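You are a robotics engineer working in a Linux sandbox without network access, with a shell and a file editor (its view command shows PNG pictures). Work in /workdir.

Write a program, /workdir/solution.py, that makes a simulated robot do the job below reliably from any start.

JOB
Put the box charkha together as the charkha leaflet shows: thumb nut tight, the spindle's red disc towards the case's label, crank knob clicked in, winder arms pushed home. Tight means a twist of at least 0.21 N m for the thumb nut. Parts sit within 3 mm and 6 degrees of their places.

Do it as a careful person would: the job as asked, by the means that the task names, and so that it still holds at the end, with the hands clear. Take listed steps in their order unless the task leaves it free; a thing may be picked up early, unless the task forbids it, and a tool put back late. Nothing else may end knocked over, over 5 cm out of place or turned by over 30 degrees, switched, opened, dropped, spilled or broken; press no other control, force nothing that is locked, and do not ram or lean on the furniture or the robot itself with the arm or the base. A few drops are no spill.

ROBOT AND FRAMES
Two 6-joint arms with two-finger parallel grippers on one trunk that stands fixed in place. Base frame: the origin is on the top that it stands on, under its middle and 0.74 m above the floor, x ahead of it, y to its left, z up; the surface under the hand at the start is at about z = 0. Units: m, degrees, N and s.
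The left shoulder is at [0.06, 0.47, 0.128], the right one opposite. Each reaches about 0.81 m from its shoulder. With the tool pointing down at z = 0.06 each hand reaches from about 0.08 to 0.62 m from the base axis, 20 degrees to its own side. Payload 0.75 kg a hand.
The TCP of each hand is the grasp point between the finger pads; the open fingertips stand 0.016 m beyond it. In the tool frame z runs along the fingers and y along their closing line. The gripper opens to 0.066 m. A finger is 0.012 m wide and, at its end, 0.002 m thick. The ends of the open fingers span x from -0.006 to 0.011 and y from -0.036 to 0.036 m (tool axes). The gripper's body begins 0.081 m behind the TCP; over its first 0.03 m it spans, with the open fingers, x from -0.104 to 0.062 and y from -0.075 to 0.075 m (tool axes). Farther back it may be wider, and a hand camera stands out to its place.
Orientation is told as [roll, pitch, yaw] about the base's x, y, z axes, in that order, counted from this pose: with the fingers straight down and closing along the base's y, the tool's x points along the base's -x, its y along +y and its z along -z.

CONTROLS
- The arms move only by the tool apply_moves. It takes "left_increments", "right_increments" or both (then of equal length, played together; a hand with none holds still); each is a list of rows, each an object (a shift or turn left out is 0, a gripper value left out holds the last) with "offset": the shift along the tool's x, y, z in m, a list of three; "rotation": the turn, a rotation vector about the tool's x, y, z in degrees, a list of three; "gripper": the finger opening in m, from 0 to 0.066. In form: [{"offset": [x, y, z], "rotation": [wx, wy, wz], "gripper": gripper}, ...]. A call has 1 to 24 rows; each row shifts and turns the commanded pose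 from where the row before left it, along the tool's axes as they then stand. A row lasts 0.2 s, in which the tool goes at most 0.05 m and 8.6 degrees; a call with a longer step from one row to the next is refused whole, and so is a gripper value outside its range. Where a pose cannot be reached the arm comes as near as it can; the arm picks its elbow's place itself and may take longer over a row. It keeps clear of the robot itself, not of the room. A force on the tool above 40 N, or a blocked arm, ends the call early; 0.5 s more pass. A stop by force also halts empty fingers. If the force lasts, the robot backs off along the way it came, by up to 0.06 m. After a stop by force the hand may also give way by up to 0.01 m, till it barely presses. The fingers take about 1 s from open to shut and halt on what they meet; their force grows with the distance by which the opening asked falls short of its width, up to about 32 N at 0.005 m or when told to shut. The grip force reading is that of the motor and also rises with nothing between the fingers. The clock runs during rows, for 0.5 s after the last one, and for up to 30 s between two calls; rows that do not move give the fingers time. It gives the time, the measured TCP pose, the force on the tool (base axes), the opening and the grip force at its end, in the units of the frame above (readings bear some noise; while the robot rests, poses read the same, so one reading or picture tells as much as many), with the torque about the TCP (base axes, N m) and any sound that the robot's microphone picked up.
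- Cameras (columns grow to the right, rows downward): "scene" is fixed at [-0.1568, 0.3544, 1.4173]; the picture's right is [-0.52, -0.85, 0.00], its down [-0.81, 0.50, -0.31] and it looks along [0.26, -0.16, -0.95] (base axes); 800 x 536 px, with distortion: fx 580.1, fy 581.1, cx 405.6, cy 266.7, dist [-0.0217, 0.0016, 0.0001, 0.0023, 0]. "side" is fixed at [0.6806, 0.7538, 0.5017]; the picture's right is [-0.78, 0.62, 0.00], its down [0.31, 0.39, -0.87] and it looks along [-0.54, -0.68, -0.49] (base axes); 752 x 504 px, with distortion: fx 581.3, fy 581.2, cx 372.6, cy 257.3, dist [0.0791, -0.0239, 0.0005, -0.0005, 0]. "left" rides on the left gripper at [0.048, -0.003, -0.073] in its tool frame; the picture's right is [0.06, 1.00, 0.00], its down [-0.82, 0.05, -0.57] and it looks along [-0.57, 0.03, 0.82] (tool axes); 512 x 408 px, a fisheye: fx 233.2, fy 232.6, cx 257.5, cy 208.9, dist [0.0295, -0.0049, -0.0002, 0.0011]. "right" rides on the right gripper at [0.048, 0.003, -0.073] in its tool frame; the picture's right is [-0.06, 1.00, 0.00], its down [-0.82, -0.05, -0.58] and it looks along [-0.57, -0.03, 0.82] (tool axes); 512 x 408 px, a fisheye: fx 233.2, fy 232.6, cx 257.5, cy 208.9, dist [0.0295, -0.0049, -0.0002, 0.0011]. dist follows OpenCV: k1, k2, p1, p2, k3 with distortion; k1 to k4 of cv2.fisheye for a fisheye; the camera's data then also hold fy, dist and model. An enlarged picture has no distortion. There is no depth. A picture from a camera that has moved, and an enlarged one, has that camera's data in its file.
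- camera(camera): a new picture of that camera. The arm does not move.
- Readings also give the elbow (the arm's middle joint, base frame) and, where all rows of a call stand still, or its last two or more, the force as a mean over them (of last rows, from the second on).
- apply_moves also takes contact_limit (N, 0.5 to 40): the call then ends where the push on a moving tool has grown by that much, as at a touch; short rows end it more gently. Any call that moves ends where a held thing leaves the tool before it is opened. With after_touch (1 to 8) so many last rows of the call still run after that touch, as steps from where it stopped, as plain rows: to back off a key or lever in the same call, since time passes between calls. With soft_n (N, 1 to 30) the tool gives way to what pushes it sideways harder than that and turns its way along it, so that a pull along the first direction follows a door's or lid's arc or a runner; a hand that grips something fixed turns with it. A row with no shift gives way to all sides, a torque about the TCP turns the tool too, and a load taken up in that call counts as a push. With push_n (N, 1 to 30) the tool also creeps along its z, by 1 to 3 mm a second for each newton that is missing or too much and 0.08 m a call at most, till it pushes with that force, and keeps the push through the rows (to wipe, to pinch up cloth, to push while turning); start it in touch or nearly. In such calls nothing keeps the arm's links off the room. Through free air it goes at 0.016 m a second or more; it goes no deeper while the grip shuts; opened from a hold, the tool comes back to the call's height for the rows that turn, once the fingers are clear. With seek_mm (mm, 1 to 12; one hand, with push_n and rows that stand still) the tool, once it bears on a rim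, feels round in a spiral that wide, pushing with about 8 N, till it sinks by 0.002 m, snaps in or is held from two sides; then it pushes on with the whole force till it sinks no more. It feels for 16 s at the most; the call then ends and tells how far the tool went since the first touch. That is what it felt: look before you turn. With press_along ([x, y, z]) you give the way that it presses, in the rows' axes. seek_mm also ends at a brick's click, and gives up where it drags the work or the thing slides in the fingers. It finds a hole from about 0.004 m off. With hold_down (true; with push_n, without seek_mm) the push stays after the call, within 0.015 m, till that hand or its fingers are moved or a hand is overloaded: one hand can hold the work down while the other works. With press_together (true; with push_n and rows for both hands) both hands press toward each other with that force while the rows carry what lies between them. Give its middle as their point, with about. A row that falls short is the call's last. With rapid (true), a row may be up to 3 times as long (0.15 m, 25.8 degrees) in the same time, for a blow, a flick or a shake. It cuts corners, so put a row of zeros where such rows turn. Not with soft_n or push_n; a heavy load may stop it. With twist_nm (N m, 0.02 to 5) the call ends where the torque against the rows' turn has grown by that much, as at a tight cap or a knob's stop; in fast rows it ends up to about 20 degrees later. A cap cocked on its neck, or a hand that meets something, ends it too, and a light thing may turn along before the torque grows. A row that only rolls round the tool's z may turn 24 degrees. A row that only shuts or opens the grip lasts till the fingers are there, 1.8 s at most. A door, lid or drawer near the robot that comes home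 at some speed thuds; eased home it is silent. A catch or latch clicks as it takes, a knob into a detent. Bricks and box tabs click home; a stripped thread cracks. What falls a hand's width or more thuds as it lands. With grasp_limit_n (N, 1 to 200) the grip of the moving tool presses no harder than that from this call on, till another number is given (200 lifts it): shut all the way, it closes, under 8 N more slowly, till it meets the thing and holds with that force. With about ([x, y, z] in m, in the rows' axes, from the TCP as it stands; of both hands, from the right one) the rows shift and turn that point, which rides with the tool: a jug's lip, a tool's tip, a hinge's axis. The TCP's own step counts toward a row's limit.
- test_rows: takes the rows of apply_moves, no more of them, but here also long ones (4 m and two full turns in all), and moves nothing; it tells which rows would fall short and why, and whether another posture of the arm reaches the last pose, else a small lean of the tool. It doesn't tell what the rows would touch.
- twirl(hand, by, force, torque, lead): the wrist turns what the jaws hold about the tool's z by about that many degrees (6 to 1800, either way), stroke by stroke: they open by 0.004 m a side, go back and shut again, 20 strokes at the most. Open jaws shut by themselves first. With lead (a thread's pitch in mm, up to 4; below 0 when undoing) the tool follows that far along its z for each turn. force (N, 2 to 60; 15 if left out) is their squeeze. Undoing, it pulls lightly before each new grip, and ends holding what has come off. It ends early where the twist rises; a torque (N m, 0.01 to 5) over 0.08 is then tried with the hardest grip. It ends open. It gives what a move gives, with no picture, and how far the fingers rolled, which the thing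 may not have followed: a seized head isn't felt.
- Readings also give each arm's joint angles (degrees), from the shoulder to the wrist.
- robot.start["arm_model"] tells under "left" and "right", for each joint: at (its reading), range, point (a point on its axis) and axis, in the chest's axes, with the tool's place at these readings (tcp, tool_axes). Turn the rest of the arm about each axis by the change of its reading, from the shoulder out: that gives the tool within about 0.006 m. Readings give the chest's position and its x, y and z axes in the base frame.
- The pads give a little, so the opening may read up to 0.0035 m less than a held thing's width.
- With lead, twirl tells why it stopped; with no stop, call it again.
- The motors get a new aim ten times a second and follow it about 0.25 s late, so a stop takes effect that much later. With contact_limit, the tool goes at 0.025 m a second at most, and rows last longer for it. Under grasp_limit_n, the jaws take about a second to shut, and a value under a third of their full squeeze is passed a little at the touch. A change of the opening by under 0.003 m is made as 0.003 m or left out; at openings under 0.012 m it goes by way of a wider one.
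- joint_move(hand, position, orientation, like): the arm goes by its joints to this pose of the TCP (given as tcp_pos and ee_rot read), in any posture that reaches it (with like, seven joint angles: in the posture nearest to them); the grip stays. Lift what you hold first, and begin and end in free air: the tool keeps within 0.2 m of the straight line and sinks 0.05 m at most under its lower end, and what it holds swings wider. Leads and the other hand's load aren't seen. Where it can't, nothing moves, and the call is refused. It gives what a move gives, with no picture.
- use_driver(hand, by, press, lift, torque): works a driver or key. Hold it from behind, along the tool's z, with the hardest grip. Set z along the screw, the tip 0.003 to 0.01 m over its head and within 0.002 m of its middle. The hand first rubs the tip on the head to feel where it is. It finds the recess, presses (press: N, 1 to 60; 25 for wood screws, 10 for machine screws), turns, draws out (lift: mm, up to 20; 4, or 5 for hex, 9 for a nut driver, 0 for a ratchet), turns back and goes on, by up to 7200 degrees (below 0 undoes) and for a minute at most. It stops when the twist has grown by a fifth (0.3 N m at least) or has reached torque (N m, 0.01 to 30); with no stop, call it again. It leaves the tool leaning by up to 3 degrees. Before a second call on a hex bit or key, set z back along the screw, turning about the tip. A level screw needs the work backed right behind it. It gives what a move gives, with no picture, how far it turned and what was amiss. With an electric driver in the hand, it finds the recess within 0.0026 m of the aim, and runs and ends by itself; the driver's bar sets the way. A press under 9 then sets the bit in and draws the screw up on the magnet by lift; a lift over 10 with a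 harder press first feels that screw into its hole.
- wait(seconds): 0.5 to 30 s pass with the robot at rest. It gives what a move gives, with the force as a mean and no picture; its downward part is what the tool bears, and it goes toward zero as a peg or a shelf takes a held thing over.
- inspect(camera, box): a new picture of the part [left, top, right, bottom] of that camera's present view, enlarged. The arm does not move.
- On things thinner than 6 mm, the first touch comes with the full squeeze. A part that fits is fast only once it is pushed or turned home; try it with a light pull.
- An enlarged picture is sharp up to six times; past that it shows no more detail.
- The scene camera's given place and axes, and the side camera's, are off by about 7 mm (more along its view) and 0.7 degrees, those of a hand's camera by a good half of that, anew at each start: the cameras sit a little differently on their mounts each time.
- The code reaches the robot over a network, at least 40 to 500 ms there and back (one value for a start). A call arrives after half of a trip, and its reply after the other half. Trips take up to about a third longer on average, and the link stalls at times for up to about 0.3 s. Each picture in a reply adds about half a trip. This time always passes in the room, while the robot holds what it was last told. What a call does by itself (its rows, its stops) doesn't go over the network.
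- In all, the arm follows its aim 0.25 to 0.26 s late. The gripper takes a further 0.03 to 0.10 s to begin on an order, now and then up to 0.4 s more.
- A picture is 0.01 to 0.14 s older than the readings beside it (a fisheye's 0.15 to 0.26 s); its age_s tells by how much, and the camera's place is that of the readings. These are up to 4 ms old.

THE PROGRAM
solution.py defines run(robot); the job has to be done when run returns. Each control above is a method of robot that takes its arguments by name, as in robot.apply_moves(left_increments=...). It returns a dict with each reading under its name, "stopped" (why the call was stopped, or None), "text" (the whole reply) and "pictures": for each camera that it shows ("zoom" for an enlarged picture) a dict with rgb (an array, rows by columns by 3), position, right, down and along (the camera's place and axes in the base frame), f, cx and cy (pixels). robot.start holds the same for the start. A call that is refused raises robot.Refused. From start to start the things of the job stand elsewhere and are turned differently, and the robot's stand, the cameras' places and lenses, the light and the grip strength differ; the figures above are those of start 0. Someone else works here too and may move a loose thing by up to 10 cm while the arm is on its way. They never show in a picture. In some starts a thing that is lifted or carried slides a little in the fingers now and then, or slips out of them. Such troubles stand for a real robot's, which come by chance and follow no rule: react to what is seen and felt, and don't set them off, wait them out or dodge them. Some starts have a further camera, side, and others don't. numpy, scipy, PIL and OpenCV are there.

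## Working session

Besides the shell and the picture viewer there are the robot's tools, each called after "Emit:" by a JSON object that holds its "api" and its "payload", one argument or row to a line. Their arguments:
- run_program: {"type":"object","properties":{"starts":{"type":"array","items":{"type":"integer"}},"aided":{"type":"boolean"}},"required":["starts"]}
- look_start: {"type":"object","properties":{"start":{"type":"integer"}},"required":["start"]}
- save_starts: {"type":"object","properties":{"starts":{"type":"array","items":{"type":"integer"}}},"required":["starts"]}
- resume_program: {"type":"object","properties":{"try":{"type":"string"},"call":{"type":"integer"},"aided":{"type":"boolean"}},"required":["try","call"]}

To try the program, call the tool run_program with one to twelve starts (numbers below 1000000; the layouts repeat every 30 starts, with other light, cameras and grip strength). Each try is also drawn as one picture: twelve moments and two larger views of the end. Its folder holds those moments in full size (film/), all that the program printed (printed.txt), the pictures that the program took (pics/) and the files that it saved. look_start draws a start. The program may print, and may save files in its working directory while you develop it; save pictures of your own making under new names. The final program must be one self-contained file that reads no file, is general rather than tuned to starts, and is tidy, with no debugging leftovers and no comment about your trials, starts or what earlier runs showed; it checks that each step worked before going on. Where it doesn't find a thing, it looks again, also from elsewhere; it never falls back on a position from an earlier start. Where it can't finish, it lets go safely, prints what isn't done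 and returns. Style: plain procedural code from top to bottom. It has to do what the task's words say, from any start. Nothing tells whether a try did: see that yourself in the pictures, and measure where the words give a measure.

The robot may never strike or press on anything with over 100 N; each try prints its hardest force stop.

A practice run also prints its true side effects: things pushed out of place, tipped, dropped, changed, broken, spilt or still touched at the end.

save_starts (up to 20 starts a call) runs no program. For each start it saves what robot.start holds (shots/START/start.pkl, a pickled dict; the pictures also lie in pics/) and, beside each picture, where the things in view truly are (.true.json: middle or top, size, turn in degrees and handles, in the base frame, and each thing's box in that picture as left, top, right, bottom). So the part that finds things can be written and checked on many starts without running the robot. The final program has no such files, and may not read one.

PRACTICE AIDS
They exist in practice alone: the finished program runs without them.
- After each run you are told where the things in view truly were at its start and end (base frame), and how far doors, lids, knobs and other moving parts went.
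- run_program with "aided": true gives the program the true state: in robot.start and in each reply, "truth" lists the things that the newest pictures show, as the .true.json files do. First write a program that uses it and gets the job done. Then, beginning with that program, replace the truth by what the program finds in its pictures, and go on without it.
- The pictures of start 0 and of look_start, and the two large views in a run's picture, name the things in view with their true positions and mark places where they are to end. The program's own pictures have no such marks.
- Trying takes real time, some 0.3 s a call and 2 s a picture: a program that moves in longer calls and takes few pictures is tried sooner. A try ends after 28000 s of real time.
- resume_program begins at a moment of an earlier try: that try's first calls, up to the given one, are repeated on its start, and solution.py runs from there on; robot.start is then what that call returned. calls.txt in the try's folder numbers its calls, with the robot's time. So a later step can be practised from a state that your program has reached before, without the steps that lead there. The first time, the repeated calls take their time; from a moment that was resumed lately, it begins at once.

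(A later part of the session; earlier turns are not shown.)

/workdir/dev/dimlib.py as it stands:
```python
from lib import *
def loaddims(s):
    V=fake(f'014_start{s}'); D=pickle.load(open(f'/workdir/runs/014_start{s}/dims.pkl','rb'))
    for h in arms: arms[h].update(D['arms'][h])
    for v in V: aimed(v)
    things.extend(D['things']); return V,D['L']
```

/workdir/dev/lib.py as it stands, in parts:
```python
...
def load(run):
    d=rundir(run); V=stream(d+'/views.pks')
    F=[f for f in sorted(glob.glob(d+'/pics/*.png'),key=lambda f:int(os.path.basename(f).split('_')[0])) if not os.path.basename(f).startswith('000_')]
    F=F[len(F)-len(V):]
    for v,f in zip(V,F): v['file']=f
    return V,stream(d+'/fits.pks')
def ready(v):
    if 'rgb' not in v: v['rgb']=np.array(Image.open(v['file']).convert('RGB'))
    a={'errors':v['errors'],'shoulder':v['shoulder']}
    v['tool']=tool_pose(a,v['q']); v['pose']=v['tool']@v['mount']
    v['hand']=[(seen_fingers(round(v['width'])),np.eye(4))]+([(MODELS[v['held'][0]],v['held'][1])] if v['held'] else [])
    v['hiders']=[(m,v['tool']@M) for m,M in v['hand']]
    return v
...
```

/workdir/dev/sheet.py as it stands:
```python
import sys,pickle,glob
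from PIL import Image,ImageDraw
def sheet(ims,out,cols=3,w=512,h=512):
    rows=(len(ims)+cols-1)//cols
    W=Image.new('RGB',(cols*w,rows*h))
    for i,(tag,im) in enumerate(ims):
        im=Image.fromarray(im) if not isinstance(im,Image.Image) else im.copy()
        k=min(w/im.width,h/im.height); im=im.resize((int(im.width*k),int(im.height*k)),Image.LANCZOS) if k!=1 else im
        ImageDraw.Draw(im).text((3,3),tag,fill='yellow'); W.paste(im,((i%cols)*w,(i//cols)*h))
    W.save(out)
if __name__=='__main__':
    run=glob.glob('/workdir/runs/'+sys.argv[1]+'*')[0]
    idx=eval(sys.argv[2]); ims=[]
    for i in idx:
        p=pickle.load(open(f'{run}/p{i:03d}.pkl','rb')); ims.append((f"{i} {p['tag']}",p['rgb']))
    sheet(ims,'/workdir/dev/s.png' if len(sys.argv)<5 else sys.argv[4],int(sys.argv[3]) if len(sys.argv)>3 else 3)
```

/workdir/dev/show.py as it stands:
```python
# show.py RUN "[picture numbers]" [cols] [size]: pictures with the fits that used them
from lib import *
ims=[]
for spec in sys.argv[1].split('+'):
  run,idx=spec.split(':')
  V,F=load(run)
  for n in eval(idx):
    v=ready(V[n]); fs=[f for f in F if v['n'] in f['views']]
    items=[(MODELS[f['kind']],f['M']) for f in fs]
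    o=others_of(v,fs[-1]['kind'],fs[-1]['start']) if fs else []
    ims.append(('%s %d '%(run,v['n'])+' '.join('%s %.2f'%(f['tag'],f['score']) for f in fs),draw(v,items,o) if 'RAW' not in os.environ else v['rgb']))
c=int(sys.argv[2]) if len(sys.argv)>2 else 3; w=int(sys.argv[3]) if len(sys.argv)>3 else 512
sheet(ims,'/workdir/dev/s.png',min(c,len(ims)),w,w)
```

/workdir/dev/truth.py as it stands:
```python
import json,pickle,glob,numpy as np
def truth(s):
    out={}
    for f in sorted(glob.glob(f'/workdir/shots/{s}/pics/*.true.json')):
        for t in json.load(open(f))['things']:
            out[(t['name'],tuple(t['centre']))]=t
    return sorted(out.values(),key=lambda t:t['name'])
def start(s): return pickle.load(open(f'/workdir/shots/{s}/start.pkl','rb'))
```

```bash
cd /workdir; f(){ grep -v "found\|mount\|settle" runs/021_start$1/log.txt | sed 's/^\[p\([0-9]*\) [0-9]*s c\([0-9]*\)\]/p\1 c\2/' ; }; echo 28; f 28 | tail -n +22; for s in 19 21 6 17; do echo $s; f $s | tail -n 9; done; f 14 | grep "stroke\|twists\|SEATED"
```

```text
28
p38 c93   at grasp [-0.45 -0.11 -0.77] [ 0.17 -0.26 -0.02]
p39 c97   grip brass bush 0.96 [-0.44 -0.37  0.59] [ 0.02 -0.28  0.1 ] w 17.00
p39 c97 MARK fetched brass bush cpu 22
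p41 c101   grip brass bush 0.92 [ 0.12  0.03 -0.3 ] [ 0.13 -0.04  0.41] w 17.00
p42 c102   case 0.77 [-0.42  0.85  0.44] [ 0.12 -0.02  0.15]
p42 c102   change [-0.27  1.1   0.12] [-0.17 -0.08 -0.56]
p44 c109   grip brass bush 0.94 [ 0.   -0.   -0.03] [0.01 0.1  0.03] w 17.00
p44 c109   case 0.84 [ 0.33  0.07 -0.16] [ 0.04 -0.02 -0.04]
p44 c109   change [ 0.34  0.1  -0.18] [-0.01 -0.15  0.01]
p44 c110   slip on 6.33 [-0.07  0.58 43.87] [-0.4  0.8  1. ]
p44 c111   home 0.01 [0.12 0.78 0.02] [-0.8 -0.5  7.6]
p45 c115   case 0.77 [ 0.37  1.97 -0.14] [-0.12  0.36  0.03]
p46 c116   part brass bush 0.93 [ 0.03 -1.66 -0.11] [ 0.2  -0.11  0.01]
p46 c116 SEATED brass bush 0.93 [-0.39 -1.62 -0.11] [ 0.17 -0.15  0.01]
p46 c116 MARK fitted brass bush cpu 22
p46 c116 plan small wheel 0.41 right goal width 30.40 depth 0.15 least 3.00 tilt 15.01
p47 c119   look small wheel 0.83 [ 1.22  0.26 -1.14] [-0.03  0.04 -0.46]
p47 c122   at grasp [-0.2  -0.26 -0.4 ] [ 0.23 -0.04 -0.04]
p48 c126   grip small wheel 0.75 [ 0.11 -0.5  -0.09] [-0.03 -0.67 -0.28] w 28.60
p48 c126 MARK fetched small wheel cpu 24
p50 c130   grip small wheel 0.46 [0.04 0.01 0.07] [-0.05  0.09 -0.05] w 28.60
p50 c130   case 0.84 [-1.02  0.02  0.36] [ 0.01 -0.12  0.01]
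p50 c130   change [-0.83  0.05  0.45] [ 0.14 -0.16  0.02]
p52 c135   grip small wheel 0.48 [-0.    0.01  0.03] [ 0.02 -0.02 -0.03] w 28.60
p52 c135   case 0.86 [ 0.2  -0.39 -0.39] [-0.1  -0.01 -0.03]
p52 c135   change [ 0.22 -0.51 -0.36] [0.04 0.09 0.04]
p52 c136   slip on 8.59 [ 0.79 -1.13 49.01] [0.  1.9 0.3]
p52 c137   home -0.18 [ 0.6  -0.35 -0.18] [-2.1 -4.1  6. ]
p53 c141   case 0.91 [-0.42 -2.1   0.17] [ 0.03 -0.25 -0.02]
p54 c142   part small wheel 0.55 [-0.27  0.37 -0.81] [-0.17  0.1  -0.  ]
p54 c142 SEATED small wheel 0.55 [ 0.06  0.46 -0.81] [-0.05  0.19 -0.  ]
p54 c142 MARK fitted small wheel cpu 24
p56 c146   part large wheel 1.00 [ 0.37  1.24 -1.42] [ 0.11 -0.03 -0.  ]
p56 c146   hole 5.06 291.20 1.00
p56 c146 plan large wheel 0.36 right goal width 30.60 depth 0.00 least 3.00 tilt 7.38
p57 c149   look large wheel 0.90 [ 0.21 -0.35 -0.3 ] [-0.14  0.09  1.32]
p57 c151   at grasp [-0.01  0.97 -0.54] [ 0.18  0.11 -0.17]
p58 c155   grip large wheel 0.82 [0.1  0.48 0.15] [-0.09 -0.    0.02] w 28.60
p58 c155 MARK fetched large wheel cpu 26
p60 c159   grip large wheel 0.75 [-0.72 -0.03  0.24] [ 0.07  0.36 -0.46] w 27.20
p60 c159   case 0.81 [ 0.17 -0.75 -0.89] [ 0.23 -0.06  0.04]
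p60 c159   change [-0.49 -0.25 -0.53] [-0.3  -0.35  0.39]
p62 c166   grip large wheel 0.74 [ 0.03 -0.02 -0.07] [-0.05 -0.06 -0.02] w 27.20
p62 c166   case 0.85 [ 0.22 -0.04 -0.02] [ 0.01 -0.01  0.03]
p62 c166   change [ 0.28 -0.01 -0.1 ] [ 0.04  0.05 -0.01]
p62 c167   slip on 6.02 [-0.01  0.12 32.19] [0.7 1.9 0.6]
p62 c168   home 0.20 [0.12 0.36 0.21] [-0.3 -1.9  9. ]
p63 c172   case 0.87 [-0.6   0.45  0.03] [-0.27 -0.24  0.09]
p64 c173   part large wheel 0.73 [ 0.6   0.03 -0.2 ] [0.01 0.29 0.06]
p64 c173 SEATED large wheel 0.73 [-0.45  0.41 -0.21] [-0.21 -0.2   0.06]
p64 c173 MARK fitted large wheel cpu 26
p66 c177   part large wheel 0.91 [ 0.13 -0.34 -0.45] [-0.1  -0.01  0.  ]
p66 c177   hole 4.15 5.60 1.00
p66 c177 plan crank knob 4.01 right [ 0.28 -0.21  0.01] width 41 depth 0.45 least 3.00 tilt 3.65
p67 c180   look crank knob 0.73 [ 0.46  0.2  -0.28] [-0.01 -0.04  2.1 ]
p67 c184   at grasp [-0.34 -0.37 -0.87] [ 0.17 -0.09  0.11]
p68 c188   grip crank knob 0.79 [-0.68  0.36  1.16] [ 0.28 -0.56  0.23] w 39.80
p69 c191   grip crank knob 0.87 [ 0.19 -0.03 -0.34] [-0.42 -1.11 -0.  ] w 39.80
p69 c193   set down [ 0.46 -0.78 -1.36]
p70 c197   look crank knob 0.94 [ 0.05  0.4  -1.1 ] [-0.04 -0.02  0.79]
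p70 c197 plan crank knob 2.33 right goal width 17.80 depth 0.15 least 3.00 tilt 41.31
p71 c200   look crank knob 0.86 [-0.24 -0.5   0.05] [0.11 0.15 0.18]
p71 c202   at grasp [-0.06  0.57  0.46] [0.2  0.1  0.26]
p72 c206   grip crank knob 0.77 [-0.45 -0.22  0.89] [-0.17 -0.22  0.05] w 16.70
p72 c206 MARK fetched crank knob cpu 37
p74 c211   grip crank knob 0.74 [ 0.28 -0.03 -0.58] [-0.52  0.06  1.07] w 16.70
p74 c211   case 0.85 [ 0.08 -0.05  0.18] [ 0.04  0.38 -0.16]
p75 c212   part large wheel 0.94 [-0.02  0.16  0.09] [ 0.06 -0.03  0.59]
p76 c213   hole 4.42 0.40 0.17
p76 c213   change [ 0.11  0.07 -0.45] [ 0.96  0.27 -1.3 ]
p78 c219   grip crank knob 0.75 [-0.    0.    0.02] [-0.03  0.18  0.19] w 16.70
p78 c219   case 0.87 [ 0.19  0.12 -0.34] [ 0.01 -0.03  0.02]
p79 c220   part large wheel 1.00 [0.21 0.24 0.61] [ 0.28 -0.08 -0.03]
p79 c220   change [0.33 0.2  0.07] [-0.18 -0.09 -0.4 ]
p79 c221   slip on 8.09 [ 0.9  -0.82  1.9 ] [ 0.5 -1.2  0.6]
p79 c222   home 0.82 [0.14 0.19 0.82] [-0.2 -0.6  5.9]
p79 c222 MARK before push cpu 38
p79 c223   push 5 None [ 0.7 -0.4  5.6] ["right joints allow a turn about the tool's z of: [120.0, -230.0]"]
p79 c223   pushed 0.62 [-0.24  0.49  0.62]
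p79 c224   push 10 None [-1.4 -3.1 11.4] ["right joints allow a turn about the tool's z of: [120.0, -230.0]"]
p79 c224   pushed -0.07 [-0.81  1.2  -0.07]
p79 c225   push 15 None [-2.7 -5.2 14.1] ["right joints allow a turn about the tool's z of: [120.0, -230.0]", 'heard: snap']
p79 c225   pushed -1.07 [-1.58  1.61 -1.06]
p79 c226   push 20 None [-3.2 -5.3 20. ] ["right joints allow a turn about the tool's z of: [120.0, -220.0]"]
p79 c226   pushed -8.47 [-2.59  2.44 -8.46]
p80 c231   case 0.86 [0.04 0.06 0.61] [-0.03 -0.07  0.12]
p81 c232   part crank knob 0.64 [-2.59  2.44  0.89] [-0.    0.62 -0.26]
p81 c232 SEATED crank knob 0.64 [ 3.36 -1.19  0.88] [ 0.25 -0.56 -0.26]
p81 c232 MARK fitted crank knob cpu 38
p81 c232 plan winder hub 0.02 left goal width 50 depth 0.00 least 3.00 tilt 0.00
p82 c236   look winder hub 0.89 [ 0.32  1.35 -1.41] [ 0.04 -0.05  0.13]
p82 c239   at grasp [-0.5  -0.07  0.55] [-0.05 -0.04  0.01]
p83 c243   grip winder hub 0.88 [ 0.17 -0.64  0.02] [-0.27  0.1  -0.32] w 49.00
p83 c243 MARK fetched winder hub cpu 41
p85 c247   grip winder hub 0.82 [ 0.03 -0.06 -0.06] [0.08 0.11 0.05] w 49.00
p86 c248   case 0.72 [ 0.12 -0.51  0.56] [ 0.15 -0.41  0.07]
p86 c248   change [ 0.48 -0.4   0.56] [-0.49  0.03 -0.12]
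p88 c255   grip winder hub 0.81 [-0.06  0.02  0.04] [-0.09  0.1  -0.04] w 49.00
p88 c255   case 0.91 [-0.06  0.03 -0.  ] [-0.04  0.02 -0.11]
p88 c255   change [-0.08  0.1   0.04] [ 0.11 -0.14  0.14]
p88 c256   slip on 1.47 [-1.1   0.03 16.12] [-1.2  0.6 11.5]
p90 c261   grip winder hub 0.81 [-0.04 -0.01 -0.09] [0.11 0.54 0.05] w 49.00
p91 c262   case 0.74 [1.08 0.64 0.15] [-0.12  0.41 -0.02]
p91 c262   change [0.74 0.67 0.02] [ 0.3  -0.66 -0.04]
p93 c269   grip winder hub 0.81 [0.   0.03 0.02] [-0.09  0.01 -0.06] w 49.00
p93 c269   case 0.91 [-0.05 -0.08  0.02] [-0.03 -0.01 -0.03]
p93 c269   change [-0.06 -0.09  0.04] [ 0.08 -0.04  0.09]
p93 c270   slip on 7.13 [-0.13 -0.83 10.47] [-0.1 -1.1  0.9]
p93 c271   home -0.82 [ 0.06 -0.62 -0.82] [ 0.5 -0.3  7.9]
p94 c275   case 0.88 [-0.14  0.41  0.08] [ 0.04  0.08 -0.05]
p95 c276   part winder hub 0.86 [ 0.07 -0.66 -1.25] [ 0.57 -0.02 -0.1 ]
p95 c276 SEATED winder hub 0.86 [ 0.07 -0.66 -1.25] [ 0.57 -0.02 -0.1 ]
p95 c276 MARK fitted winder hub cpu 42
p95 c276 plan winder arm 0.33 left goal width 12.20 depth 0.15 least 3.00 tilt 7.50
p96 c280   look winder arm 0.85 [0.55 0.43 2.31] [0.04 0.12 0.33]
p96 c282   at grasp [-0.23  1.42  0.13] [-0.22  0.26 -0.  ]
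p97 c286   grip winder arm 0.80 [-0.87 -0.22  2.78] [-0.19  0.47  0.28] w 10.90
p97 c286 MARK fetched winder arm cpu 46
p99 c291   grip winder arm 0.71 [-0.24  0.05  0.25] [-0.2  -0.35 -0.26] w 10.90
p99 c291   case 0.80 [ 0.16 -0.76  0.03] [-0.11  0.07  0.09]
p100 c292   part winder hub 0.67 [-0.01 -0.06  0.67] [-0.24  0.   -0.14]
p100 c292   change [ 0.31 -0.53  0.76] [ 0.26 -0.    0.33]
p102 c299   grip winder arm 0.73 [ 0.01 -0.02 -0.02] [-0.    0.   -0.06] w 10.90
p102 c299   case 0.82 [ 0.1   0.37 -0.24] [ 0.05 -0.01 -0.04]
p103 c300   part winder hub 0.74 [-0.31  0.7  -0.16] [ 0.14  0.12 -0.14]
p103 c300   change [ 0.04  0.95 -0.29] [0.08 0.19 0.26]
p103 c301   slip on 6.53 [-0.06 11.48 -0.25] [-1.5  4.4 -0.4]
p103 c302   home -0.88 [-0.68 -0.87  0.22] [-1.3  5.7 -0.3]
p103 c302 MARK before push cpu 48
p103 c303   push 5 None [-2.5  7.7  2.4] ["left joints allow a turn about the tool's z of: [140.0, -210.0]"]
p103 c303   pushed -1.36 [ 0.63 -1.37  0.26]
p103 c304   push 10 None [-2.9 11.8  1.5] ["left joints allow a turn about the tool's z of: [140.0, -210.0]"]
p103 c304   pushed -10.45 [  3.37 -10.49  -0.37]
p104 c309   case 0.83 [ 1.97 -9.19 -0.11] [-0.02 -0.24  0.01]
p105 c310   part winder arm 0.53 [ 1.06  0.18 -0.33] [ 0.04 -0.08 -0.21]
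p105 c310 SEATED winder arm 0.53 [ 0.19 -1.06 -0.34] [-0.08 -0.04 -0.21]
p105 c310 MARK fitted winder arm cpu 48
19
p36 c85   part spindle holder 0.56 [-0.02  0.34  0.14] [0.12 0.   0.12]
p36 c85 SEATED spindle holder 0.56 [-0.34 -0.02  0.14] [-0.    0.13  0.12]
p36 c85 MARK fitted spindle holder cpu 17
p36 c85 plan thumb nut 1.48 right [0.29 0.03 0.02] width 27.70 depth 0.00 least 3.00 tilt 0.00
p37 c89   look thumb nut 0.67 [ 1.4  0.8 -0.7] [ 0.01 -0.   -0.54]
p37 c93   at grasp [ 0.31 -0.76 -1.13] [-0.01 -0.2   0.1 ]
p38 c97   grip thumb nut 0.62 [ 0.53 -0.26 -0.07] [-0.02  0.14 -0.02] w 26.40
p38 c98 cut short right stopped in row 9 (right hand): the held thing left the tool; the commanded pose is now the measured one []
p38 c98 TROUBLE the right hand was stopped on its way (stopped in row 9 (right hand): the held thing left the tool; the commanded pose is now the measured one)
21
p61 c155   grip small wheel 0.44 [-0.13  0.03 -0.41] [-0.16  1.72 -0.16] w 28.60
p61 c155   case 0.83 [-0.41 -0.08  0.21] [-0.1  -0.07  0.01]
p61 c155   change [-0.35 -0.47 -0.28] [ 0.24 -1.65  0.11]
p63 c162   grip small wheel 0.44 [ 0.   -0.    0.05] [ 0.07 -0.19 -0.21] w 28.60
p63 c162   case 0.85 [ 0.03 -0.01 -0.15] [-0.    0.   -0.02]
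p63 c162   change [ 0.05  0.01 -0.1 ] [-0.06  0.19  0.22]
p63 c163   slip on 5.09 [ 0.4   2.57 52.51] [2.7 4.8 1.6]
p63 c164   home 5.51 [1.12 3.39 5.51] [1.3 3.9 2.7]
p63 c164 TROUBLE the small wheel does not go down to its seat
6
p36 c90   slip on 6.46 [ 0.17 -0.45 63.14] [ 1.1 -1.1  1.7]
p36 c91   home -0.28 [ 0.37 -0.11 -0.28] [-0.1  0.3  4.8]
p37 c95   case 0.89 [ 0.25 -0.28 -0.78] [ 0.18 -0.04 -0.2 ]
p38 c96   part brass bush 0.95 [ 0.1  -0.07  0.3 ] [-0.2  -0.05 -0.04]
p38 c96 SEATED brass bush 0.95 [-0.1  -0.08  0.3 ] [ 0.    0.2  -0.04]
p38 c96 MARK fitted brass bush cpu 20
p38 c96 plan brass bush 0.41 right goal width 18 depth 0.27 least 3.00 tilt 0.00
p39 c100   look brass bush 0.02 [-2.02 -1.82 -0.19] [ 0.   -0.    0.01]
p39 c100 TROUBLE the brass bush is not where it was
17
p47 c116   look small wheel 0.83 [ 1.78 -1.08 -0.8 ] [-0.06  0.08  0.64]
p47 c118   at grasp [0.06 0.22 1.38] [-0.19  0.16  0.2 ]
p48 c122   grip small wheel 0.73 [-0.23 -0.03  0.04] [ 0.05 -0.08 -0.64] w 26.90
p48 c122 MARK fetched small wheel cpu 23
p50 c126   grip small wheel 0.40 [1.84 0.42 2.57] [-0.23 -3.63  0.32] w 26.90
p50 c126   case 0.83 [-0.38  0.5   0.23] [-0.23 -0.23  0.02]
p50 c126   change [-0.02  0.15  0.25] [ 0.28  0.15 -0.06]
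p52 c131   grip small wheel 0.26 [1.4  0.56 0.52] [-0.2  -1.26  0.1 ] w 26.90
p52 c131 TROUBLE the small wheel is not seen clearly in the fingers
p36 c86 SEATED spindle holder 0.55 [0.62 0.23 0.09] [-0.1   0.2   0.09]
p47 c132     stroke [0.07 0.72 2.9 ] 0.04 26.90
p47 c136     stroke [-0.9   1.23  2.04] 0.03 26.30
p47 c140     stroke [-0.41  1.33  1.35] 0.03 26.90
p47 c144     stroke [-0.63  0.91  0.92] 0.08 26.90
p47 c148     stroke [-0.71  1.02  0.94] 0.07 26.30
p47 c152     stroke [-0.93  1.22  0.73] 0.10 26.90
p47 c156     stroke [-1.41  1.72  0.66] 0.05 26.30
p47 c164   twists [0.   0.18 0.17 0.26 0.25 0.34 0.37] 0.06
p49 c170 SEATED thumb nut 0.75 [-0.08 -0.19  0.49] [ 0.07 -0.09 -0.03]
p59 c198 SEATED spindle 0.66 [-0.39  0.68  0.11] [ 0.07  0.34 -0.08]
```

```bash
cd /workdir/dev && python3 show.py "021_start17:[46,47,49,51]+021_start21:[50,52,60,62]+021_start28:[57,59,101,104]" 4 400; grep -n "small wheel\|slip on\|home" ../runs/021_start21/log.txt | cut -c1-150 | tail -16
```

```text
43:[p42 298s c93]   slip on 6.38 [-0.2  -0.21 43.82] [-0.1 -0.9  1.3]
44:[p42 305s c94]   home 0.19 [0.09 0.04 0.19] [-1.   1.8  8.3]
64:[p51 381s c121]   slip on 6.59 [ 0.15  0.14 63.01] [0.  0.2 0.4]
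65:[p51 389s c122]   home -0.19 [ 0.42  0.28 -0.19] [-0.5  1.6  7.1]
70:[p53 402s c127] plan small wheel 0.77 right goal width 30.40 depth 0.15 least 3.00 tilt 22.51
71:[p54 416s c131]   look small wheel 0.82 [ 1.64 -0.48 -1.34] [-0.22 -0.01  0.7 ]
75:[p55 435s c138]   grip small wheel 0.74 [-0.01  0.44 -0.02] [-0.06 -0.52  0.21] w 28.90
76:[p55 435s c138] MARK fetched small wheel cpu 24
77:[p57 450s c142]   grip small wheel 0.44 [ 0.08 -0.03  0.  ] [-0.12  0.38  0.33] w 28.90
83:[p59 473s c149]   grip small wheel 0.43 [ 0.03 -0.04  0.1 ] [ 0.04 -0.17 -0.07] w 28.90
86:[p59 480s c150]   slip on 0.79 [-0.97  2.47 56.8 ] [-1.3  0.7  5.1]
87:[p61 493s c155]   grip small wheel 0.44 [-0.13  0.03 -0.41] [-0.16  1.72 -0.16] w 28.60
93:[p63 515s c162]   grip small wheel 0.44 [ 0.   -0.    0.05] [ 0.07 -0.19 -0.21] w 28.60
96:[p63 522s c163]   slip on 5.09 [ 0.4   2.57 52.51] [2.7 4.8 1.6]
97:[p63 530s c164]   home 5.51 [1.12 3.39 5.51] [1.3 3.9 2.7]
98:[p63 530s c164] TROUBLE the small wheel does not go down to its seat
```

View /workdir/dev/s.png

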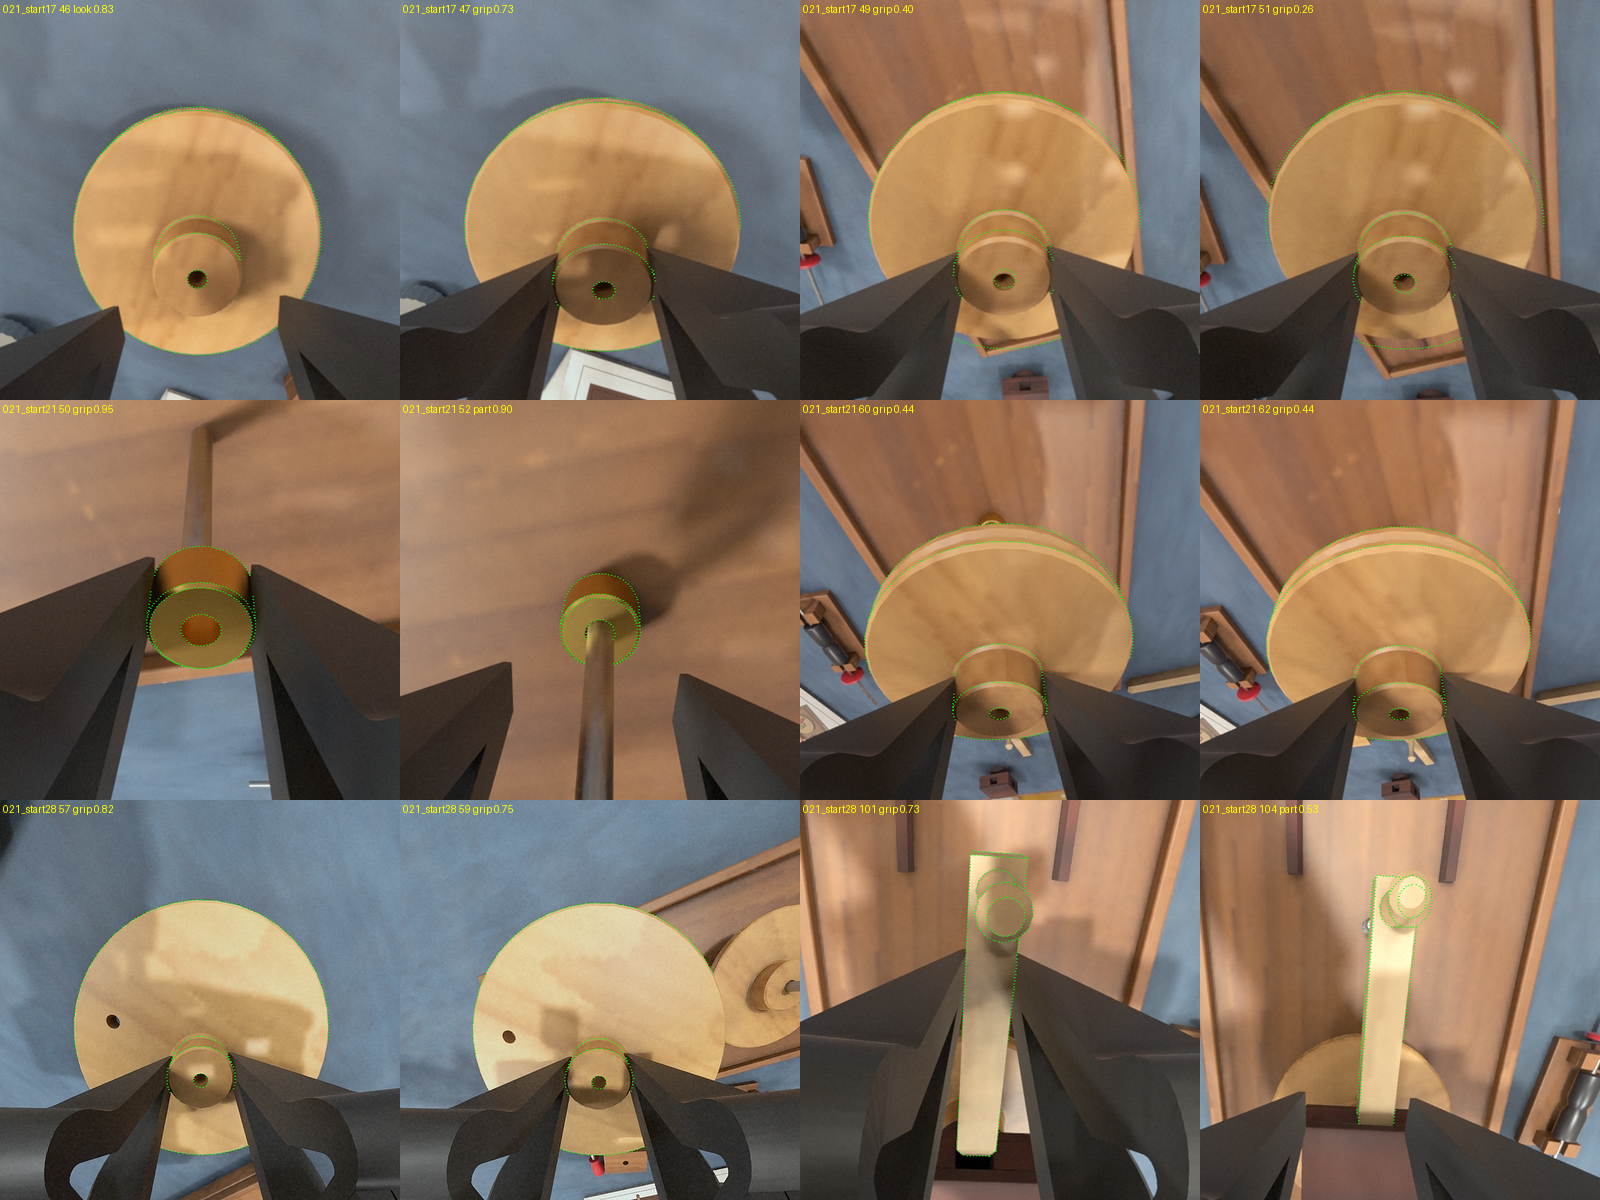

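View /workdir/runs/021_start28/film.png

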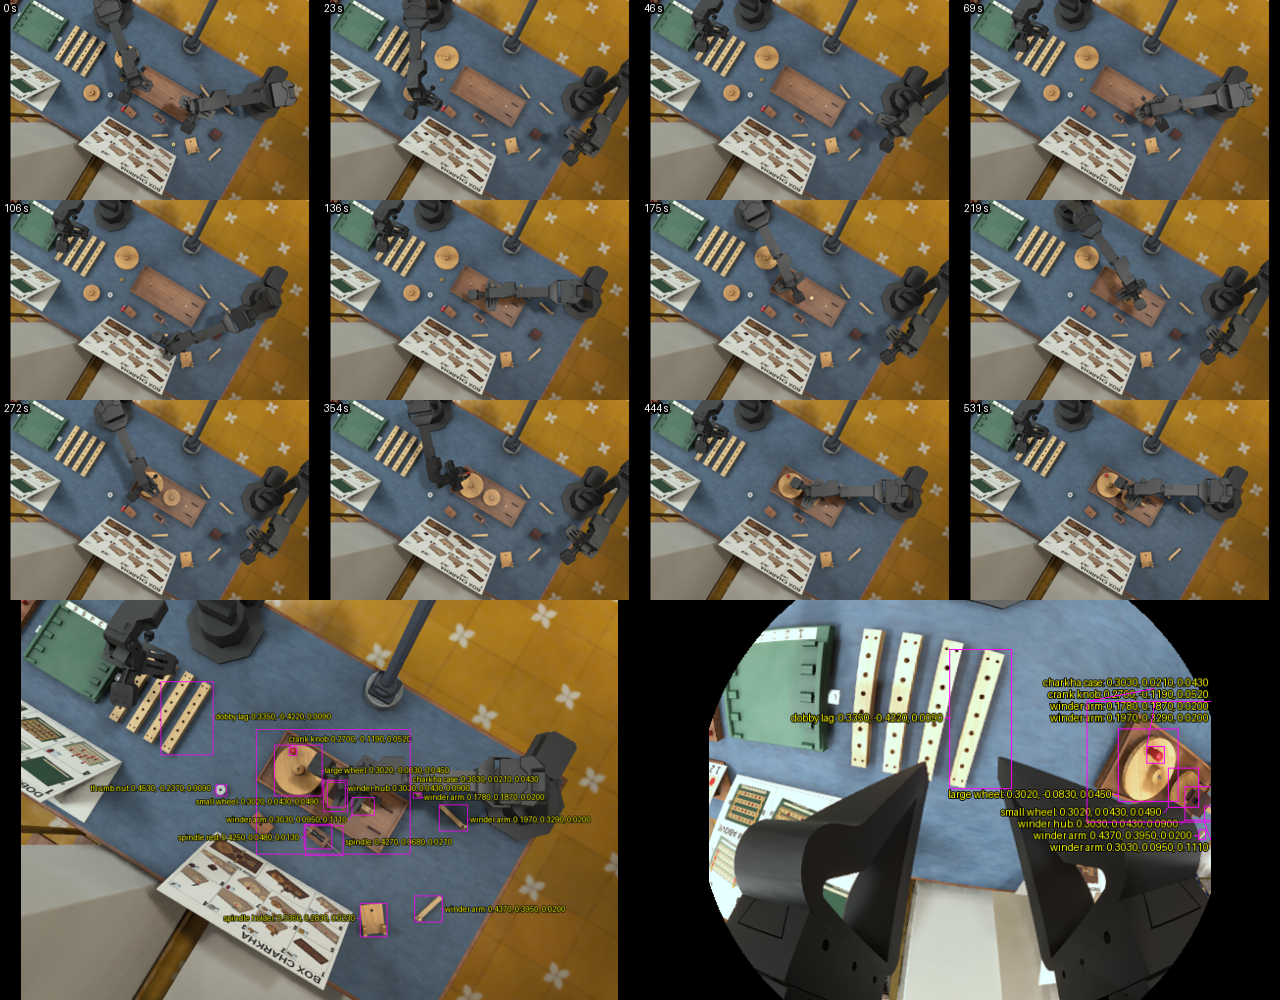

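```bash
cd /workdir/dev && cat bundle.py | head -90; python3 - <<'E'
from lib import *
ims=[]
for run,n in (('021_start21',56),('021_start21',54),('021_start28',53),('021_start28',74)):
    V,F=load(run); v=ready(V[n]); print(v['rgb'].shape, [(f['tag'],f['kind']) for f in F if n in f['views']])
    ims.append((f'{run} {n}',v['rgb']))
sheet(ims,'s.png',2,800,800)
E
```

```text
from dimlib import *
import scipy.sparse as sp, scipy.sparse.linalg as spl
def case(L=190,W=80,rim=24.7,wall=7,floor=16,sx=-108,sh=42,a1=-22,h1=86,a2=105,h2=66,r=3,ch=1,cz=1.5,rx0=-166,rx1=-126,ry=33,rw=3,rh=21,z0=0):
    pin=lambda x,h: lathe([(r,floor),(r,h-cz),(r-ch,h)],STEEL,x,0,12)
    shell=loft([rect(-L,L,-W,W,z0),rect(-L,L,-W,W,rim),rect(-L+wall,L-wall,-W+wall,W-wall,rim+1e-4),rect(-L+wall,L-wall,-W+wall,W-wall,floor)],TEAK); shell['cells']=[]
    walls=[box(-L,L,-W,W,z0,floor,TEAK),box(-L,L,-W,-W+wall,z0,rim,TEAK),box(-L,L,W-wall,W,z0,rim,TEAK),box(-L,-L+wall,-W,W,z0,rim,TEAK),box(L-wall,L,-W,W,z0,rim,TEAK)]
    return join(shell,*map(bulk,walls),pin(sx,sh),pin(a1,h1),pin(a2,h2),*[box(rx0,rx1,y-rw,y+rw,floor,rh,ROSEWOOD) for y in(-ry,ry)])
def holder(L=38,W=29,t=12,hx=22,hr=3.6,px=-26,pw=11,py=21,nb=34,g0=2,g1=6,nz=40,H=46):
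    P=[box(-L,L,-W,W,0,t,BEECH),bore(hr,t,hx)]
    for s in(1,-1):
        P.append(box(px-pw,px+pw,py*s,W*s,t,nb,BEECH)); P+=[loft([rect(px+k*g,px+k*pw,py*s,W*s,z) for g,z in((g0,nb),(g0,nz),(g1,H))],BEECH) for k in(1,-1)]
    return join(*P)
def nut(r=13.7,z0=5,H=17,rb=8,hr=3.1): return join(lathe([(r,z0),(r,H)],ALUMINIUM),lathe([(rb,0),(rb,z0)],ALUMINIUM),bore(hr,H))
def bush(r=9,H=12,c=.5,hr=3.3): return join(lathe([(r-c,0),(r,c),(r,H-c),(r-c,H)],BRASS),bore(hr,H))
def small(r=44,z0=16,z1=24.5,rb=15,H=40,hr=3.4): return join(lathe([(r,z0),(r,z1)],BEECH,n=48),lathe([(rb,z1),(rb,H)],BEECH),lathe([(15,0),(15,z0)],BEECH),bore(hr,H))
def large(r=66,z0=1,z1=12,rb=15,H=32,hr=3.4,cx=47,cr=3): return join(lathe([(r,z0),(r,z1)],BEECH,n=64),lathe([(rb,z1),(rb,H)],BEECH),bore(hr,H),bore(cr,z1,cx))
def hub(w=25,z0=20,H=42,rb=14,sw=6.3,sh=6.3,sz=31.2):
    so=opening([(w,y,sz+z) for y,z in((-sw,-sh),(sw,-sh),(sw,sh),(-sw,sh))],(1,0,0),(15,10,10))
    return join(box(-w,w,-w,w,z0,H,ROSEWOOD),lathe([(rb,0),(rb,z0)],ROSEWOOD),*[placed(so,upright((0,0,0),k*np.pi/2)) for k in range(4)])
def warm(L=44,cl=4,cw=4.1,w=6,h=6,px=37,r0=4.4,r1=2.9,r2=4.9,r3=3.2,z1=24,z2=36,H=39):
    return join(loft([[(x,-a,h-b),(x,a,h-b),(x,a,h+b),(x,-a,h+b)] for x,a,b in((-L,cw,cw),(-L+cl,w,h),(L,w,h))],BEECH),lathe([(r0,2*h),(r1,z1),(r2,z2),(r3,H)],BEECH,px,0,12))
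def knob(r0=2,z1=2.5,rp=2.9,zf=10.5,rf=7.9,zf2=12.5,rw=6.4,zw=18,rb=9,zb=30.5,rs=8.5,zs=37.4,rt=5.3,z0=1):
    return join(lathe([(r0,z0),(rp,z1),(rp,zf)],STEEL,n=12),lathe([(rf,zf),(rf,zf2),(rw,zw),(rb,zb),(rs,zs),(rt,41)],RED,n=20))
def spindle(rr=1.7,a=-42,b=82,rd=11,d0=36,d1=38,rw=7,lw=19,rg=5):
    return join(lathe([(rr,a),(rr,b-2),(.8,b)],STEEL,n=8),lathe([(rd,d0),(rd,d1)],RED),lathe([(rw-1.2,-lw),(rw,1.5-lw),(rw,-4),(rg,0),(rw,4),(rw,lw-1.5),(rw-1.2,lw)],BLACK,n=16))
def srest(L=32,W=18,t=8,p0=21,p1=29,g=2.2,pw=10,H=25): return join(box(-L,L,-W,W,0,t,TEAK),*[box(p0*s,p1*s,g*k,pw*k,t,H,TEAK) for s in(1,-1) for k in(1,-1)])
B={'case':case,'spindle holder':holder,'thumb nut':nut,'brass bush':bush,'small wheel':small,'large wheel':large,'winder hub':hub,'winder arm':warm,'crank knob':knob,'spindle':spindle,'spindle rest':srest}
import inspect as I
P={k:{n:float(p.default) for n,p in I.signature(f).parameters.items()} for k,f in B.items()}; P0={k:dict(p) for k,p in P.items()}
N=0
def alloc(n):
    global N; N+=n; return np.arange(N-n,N)
DI={k:alloc(len(p)) for k,p in P.items()}
A={};O={};G=[]
for s in (18,28):
    V,L=loaddims(s); T=list(things)
    for h in arms: A[s,h]=dict(arm=dict(arms[h]),ix=alloc(15),x=np.r_[arms[h]['errors'],np.zeros(6)],m0=arms[h]['mount'])
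    ci=[i for i,t in enumerate(T) if t['kind']=='case'][0]
    L=L+[(ci,v['n'],None) for v in V[:28] if v.get('model')=='fisheye' and v['width']>60]
    for i,a,b in L:
        t=T[i]; k=t['kind']
        if k=='large wheel' and (s,i) not in O:
            tt=[u for u in truth(s) if u['name']==k][0]; t['pose']=upright(t['pose'][:3,3],tt['yaw']*DEG)
        if (s,i) not in O: O[s,i]=dict(k=k,M=t['pose'] if k in('crank knob','spindle') else upright(t['pose'][:3,3]*(1,1,0),heading(t['pose'][:,0])),ix=alloc(6))
        vs=[V[b]] if b and k!='case' else [V[b],V[a]] if b else [V[a]]
        oth=[(MODELS[u['kind']],u['pose']) for u in T if u is not t and u['kind'] in KIT]
        M,sc,_=fit(B[k](**P[k]),O[s,i]['M'],vs,about_camera(vs[0],O[s,i]['M'],.002,.008),oth)
        if sc>.4: G.append(dict(s=s,i=i,vs=vs,K=inv(vs[0]['pose'])@M,ix=alloc(6),n=np.zeros(6),oth=oth))
print(len(G),N)
def cam(a,x,q): return tool_pose(dict(a['arm'],errors=x[:9]),q)@a['m0']@twist(x[9:])
for it,reach in enumerate((5,4,4,3,3,3,2.5,2.5,2.5)):
    ms={k:(B[k](**P[k]),[B[k](**{**P[k],f:P[k][f]+.01})['edges'] for f in P[k]]) for k in B}
    rows=[]
    for g in G:
        v0=g['vs'][0]; a=A[g['s'],v0['arm']]; o=O[g['s'],g['i']]; m,dm=ms[o['k']]; q=v0['q']+g['n']
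        K=inv(cam(a,a['x'],q))@o['M']; Kl=g['K'] if it<2 else K
        Ja=np.array([untwist(inv(K)@inv(cam(a,a['x']+e,q))@o['M']) for e in np.eye(15)*1e-6]).T/1e-6
        Jt=np.c_[Ja,Ja[:,:6],np.eye(6)]; t0=untwist(inv(Kl)@K)
        for v in g['vs']:
            M=v['pose']@Kl; sm=outline(m,M,v,g['oth'],5,500)
            if len(sm['X'])<8: continue
            u,n,J2=linearise(sm,M,v); d,w=edge_offsets(v,sm,u,n,reach if v.get('model')!='fisheye' else 2); J=(n[:,None]@J2)[:,0]; e=sm['edge']
            Jd=np.array([((E[e,0]+sm['part'][:,None]*(E[e,1]-E[e,0])-sm['X'])*J[:,:3]).sum(1)/.01 for E in dm]).T
            rows.append((np.r_[a['ix'],g['ix'],o['ix'],DI[o['k']]],np.c_[J@Jt,Jd],d-J@t0,w*sm['weight'],d))
    pw=np.zeros(N); px=np.zeros(N)
    for k in B: pw[DI[k]]=1/1.5**2; px[DI[k]]=[P0[k][f]-P[k][f] for f in P[k]]
    for a in A.values(): pw[a['ix']]=1/np.r_[ERROR_SPREAD,[.003]*3,[.008]*3]**2; px[a['ix']]=-a['x']
    for g in G: pw[g['ix']]=1/(.1*DEG)**2; px[g['ix']]=-g['n']
    for o in O.values(): pw[o['ix']]=1/np.array([.01,.01,.01,.1,.1,.01] if o['k'] in('crank knob','spindle') else [.01,.01,1e-6,1e-6,1e-6,.1])**2
    x=None
    for _ in range(4):
        H=np.diag(pw); b=pw*px
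        for ix,J,d,w,d0 in rows:
            r=d0 if x is None else d-J@x[ix]
            ww=w/(1+(r/(reach*.35))**2)**2; H[np.ix_(ix,ix)]+=J.T@(J*ww[:,None]); b[ix]+=J.T@(d*ww)
        x=np.linalg.solve(H,b)
    for k in B:
        for f,j in zip(P[k],DI[k]): P[k][f]+=x[j]
    for a in A.values(): a['x']=a['x']+x[a['ix']]
    for o in O.values(): o['M']=o['M']@twist(x[o['ix']])
    for g in G:
        g['n']=g['n']+x[g['ix']]; v0=g['vs'][0]; a=A[g['s'],v0['arm']]; g['K']=inv(cam(a,a['x'],v0['q']+g['n']))@O[g['s'],g['i']]['M']
sd=np.sqrt(np.diag(inv(H)))
for k in B: print(k,' '.join('%s=%.2f(%d)'%(f,P[k][f],sd[j]*100) for f,j in zip(P[k],DI[k])))
for key,a in A.items(): print(key,a['x'][:6]/DEG,a['x'][6:9]/MM,'mount (tool axes)',a['m0'][:3,:3]@a['x'][9:12]/MM,a['m0'][:3,:3]@a['x'][12:]/DEG)
print('noise',np.std([g['n'] for g in G],0)/DEG)
for o in O.values():
    if o['k'] in('crank knob','spindle'): print(o['k'],o['M'][2,3]*1e3,o['M'][2,2])
pickle.dump((P,A,O,[{k:v for k,v in g.items() if k not in('vs','oth')}|{'n0':[v['n'] for v in g['vs']]} for g in G]),open('bundle.pkl','wb'))
(512, 512, 3) [('grip', 'small wheel')]
(512, 512, 3) [('grip', 'small wheel')]
(512, 512, 3) [('part', 'small wheel')]
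(512, 512, 3) [('part', 'large wheel')]
```

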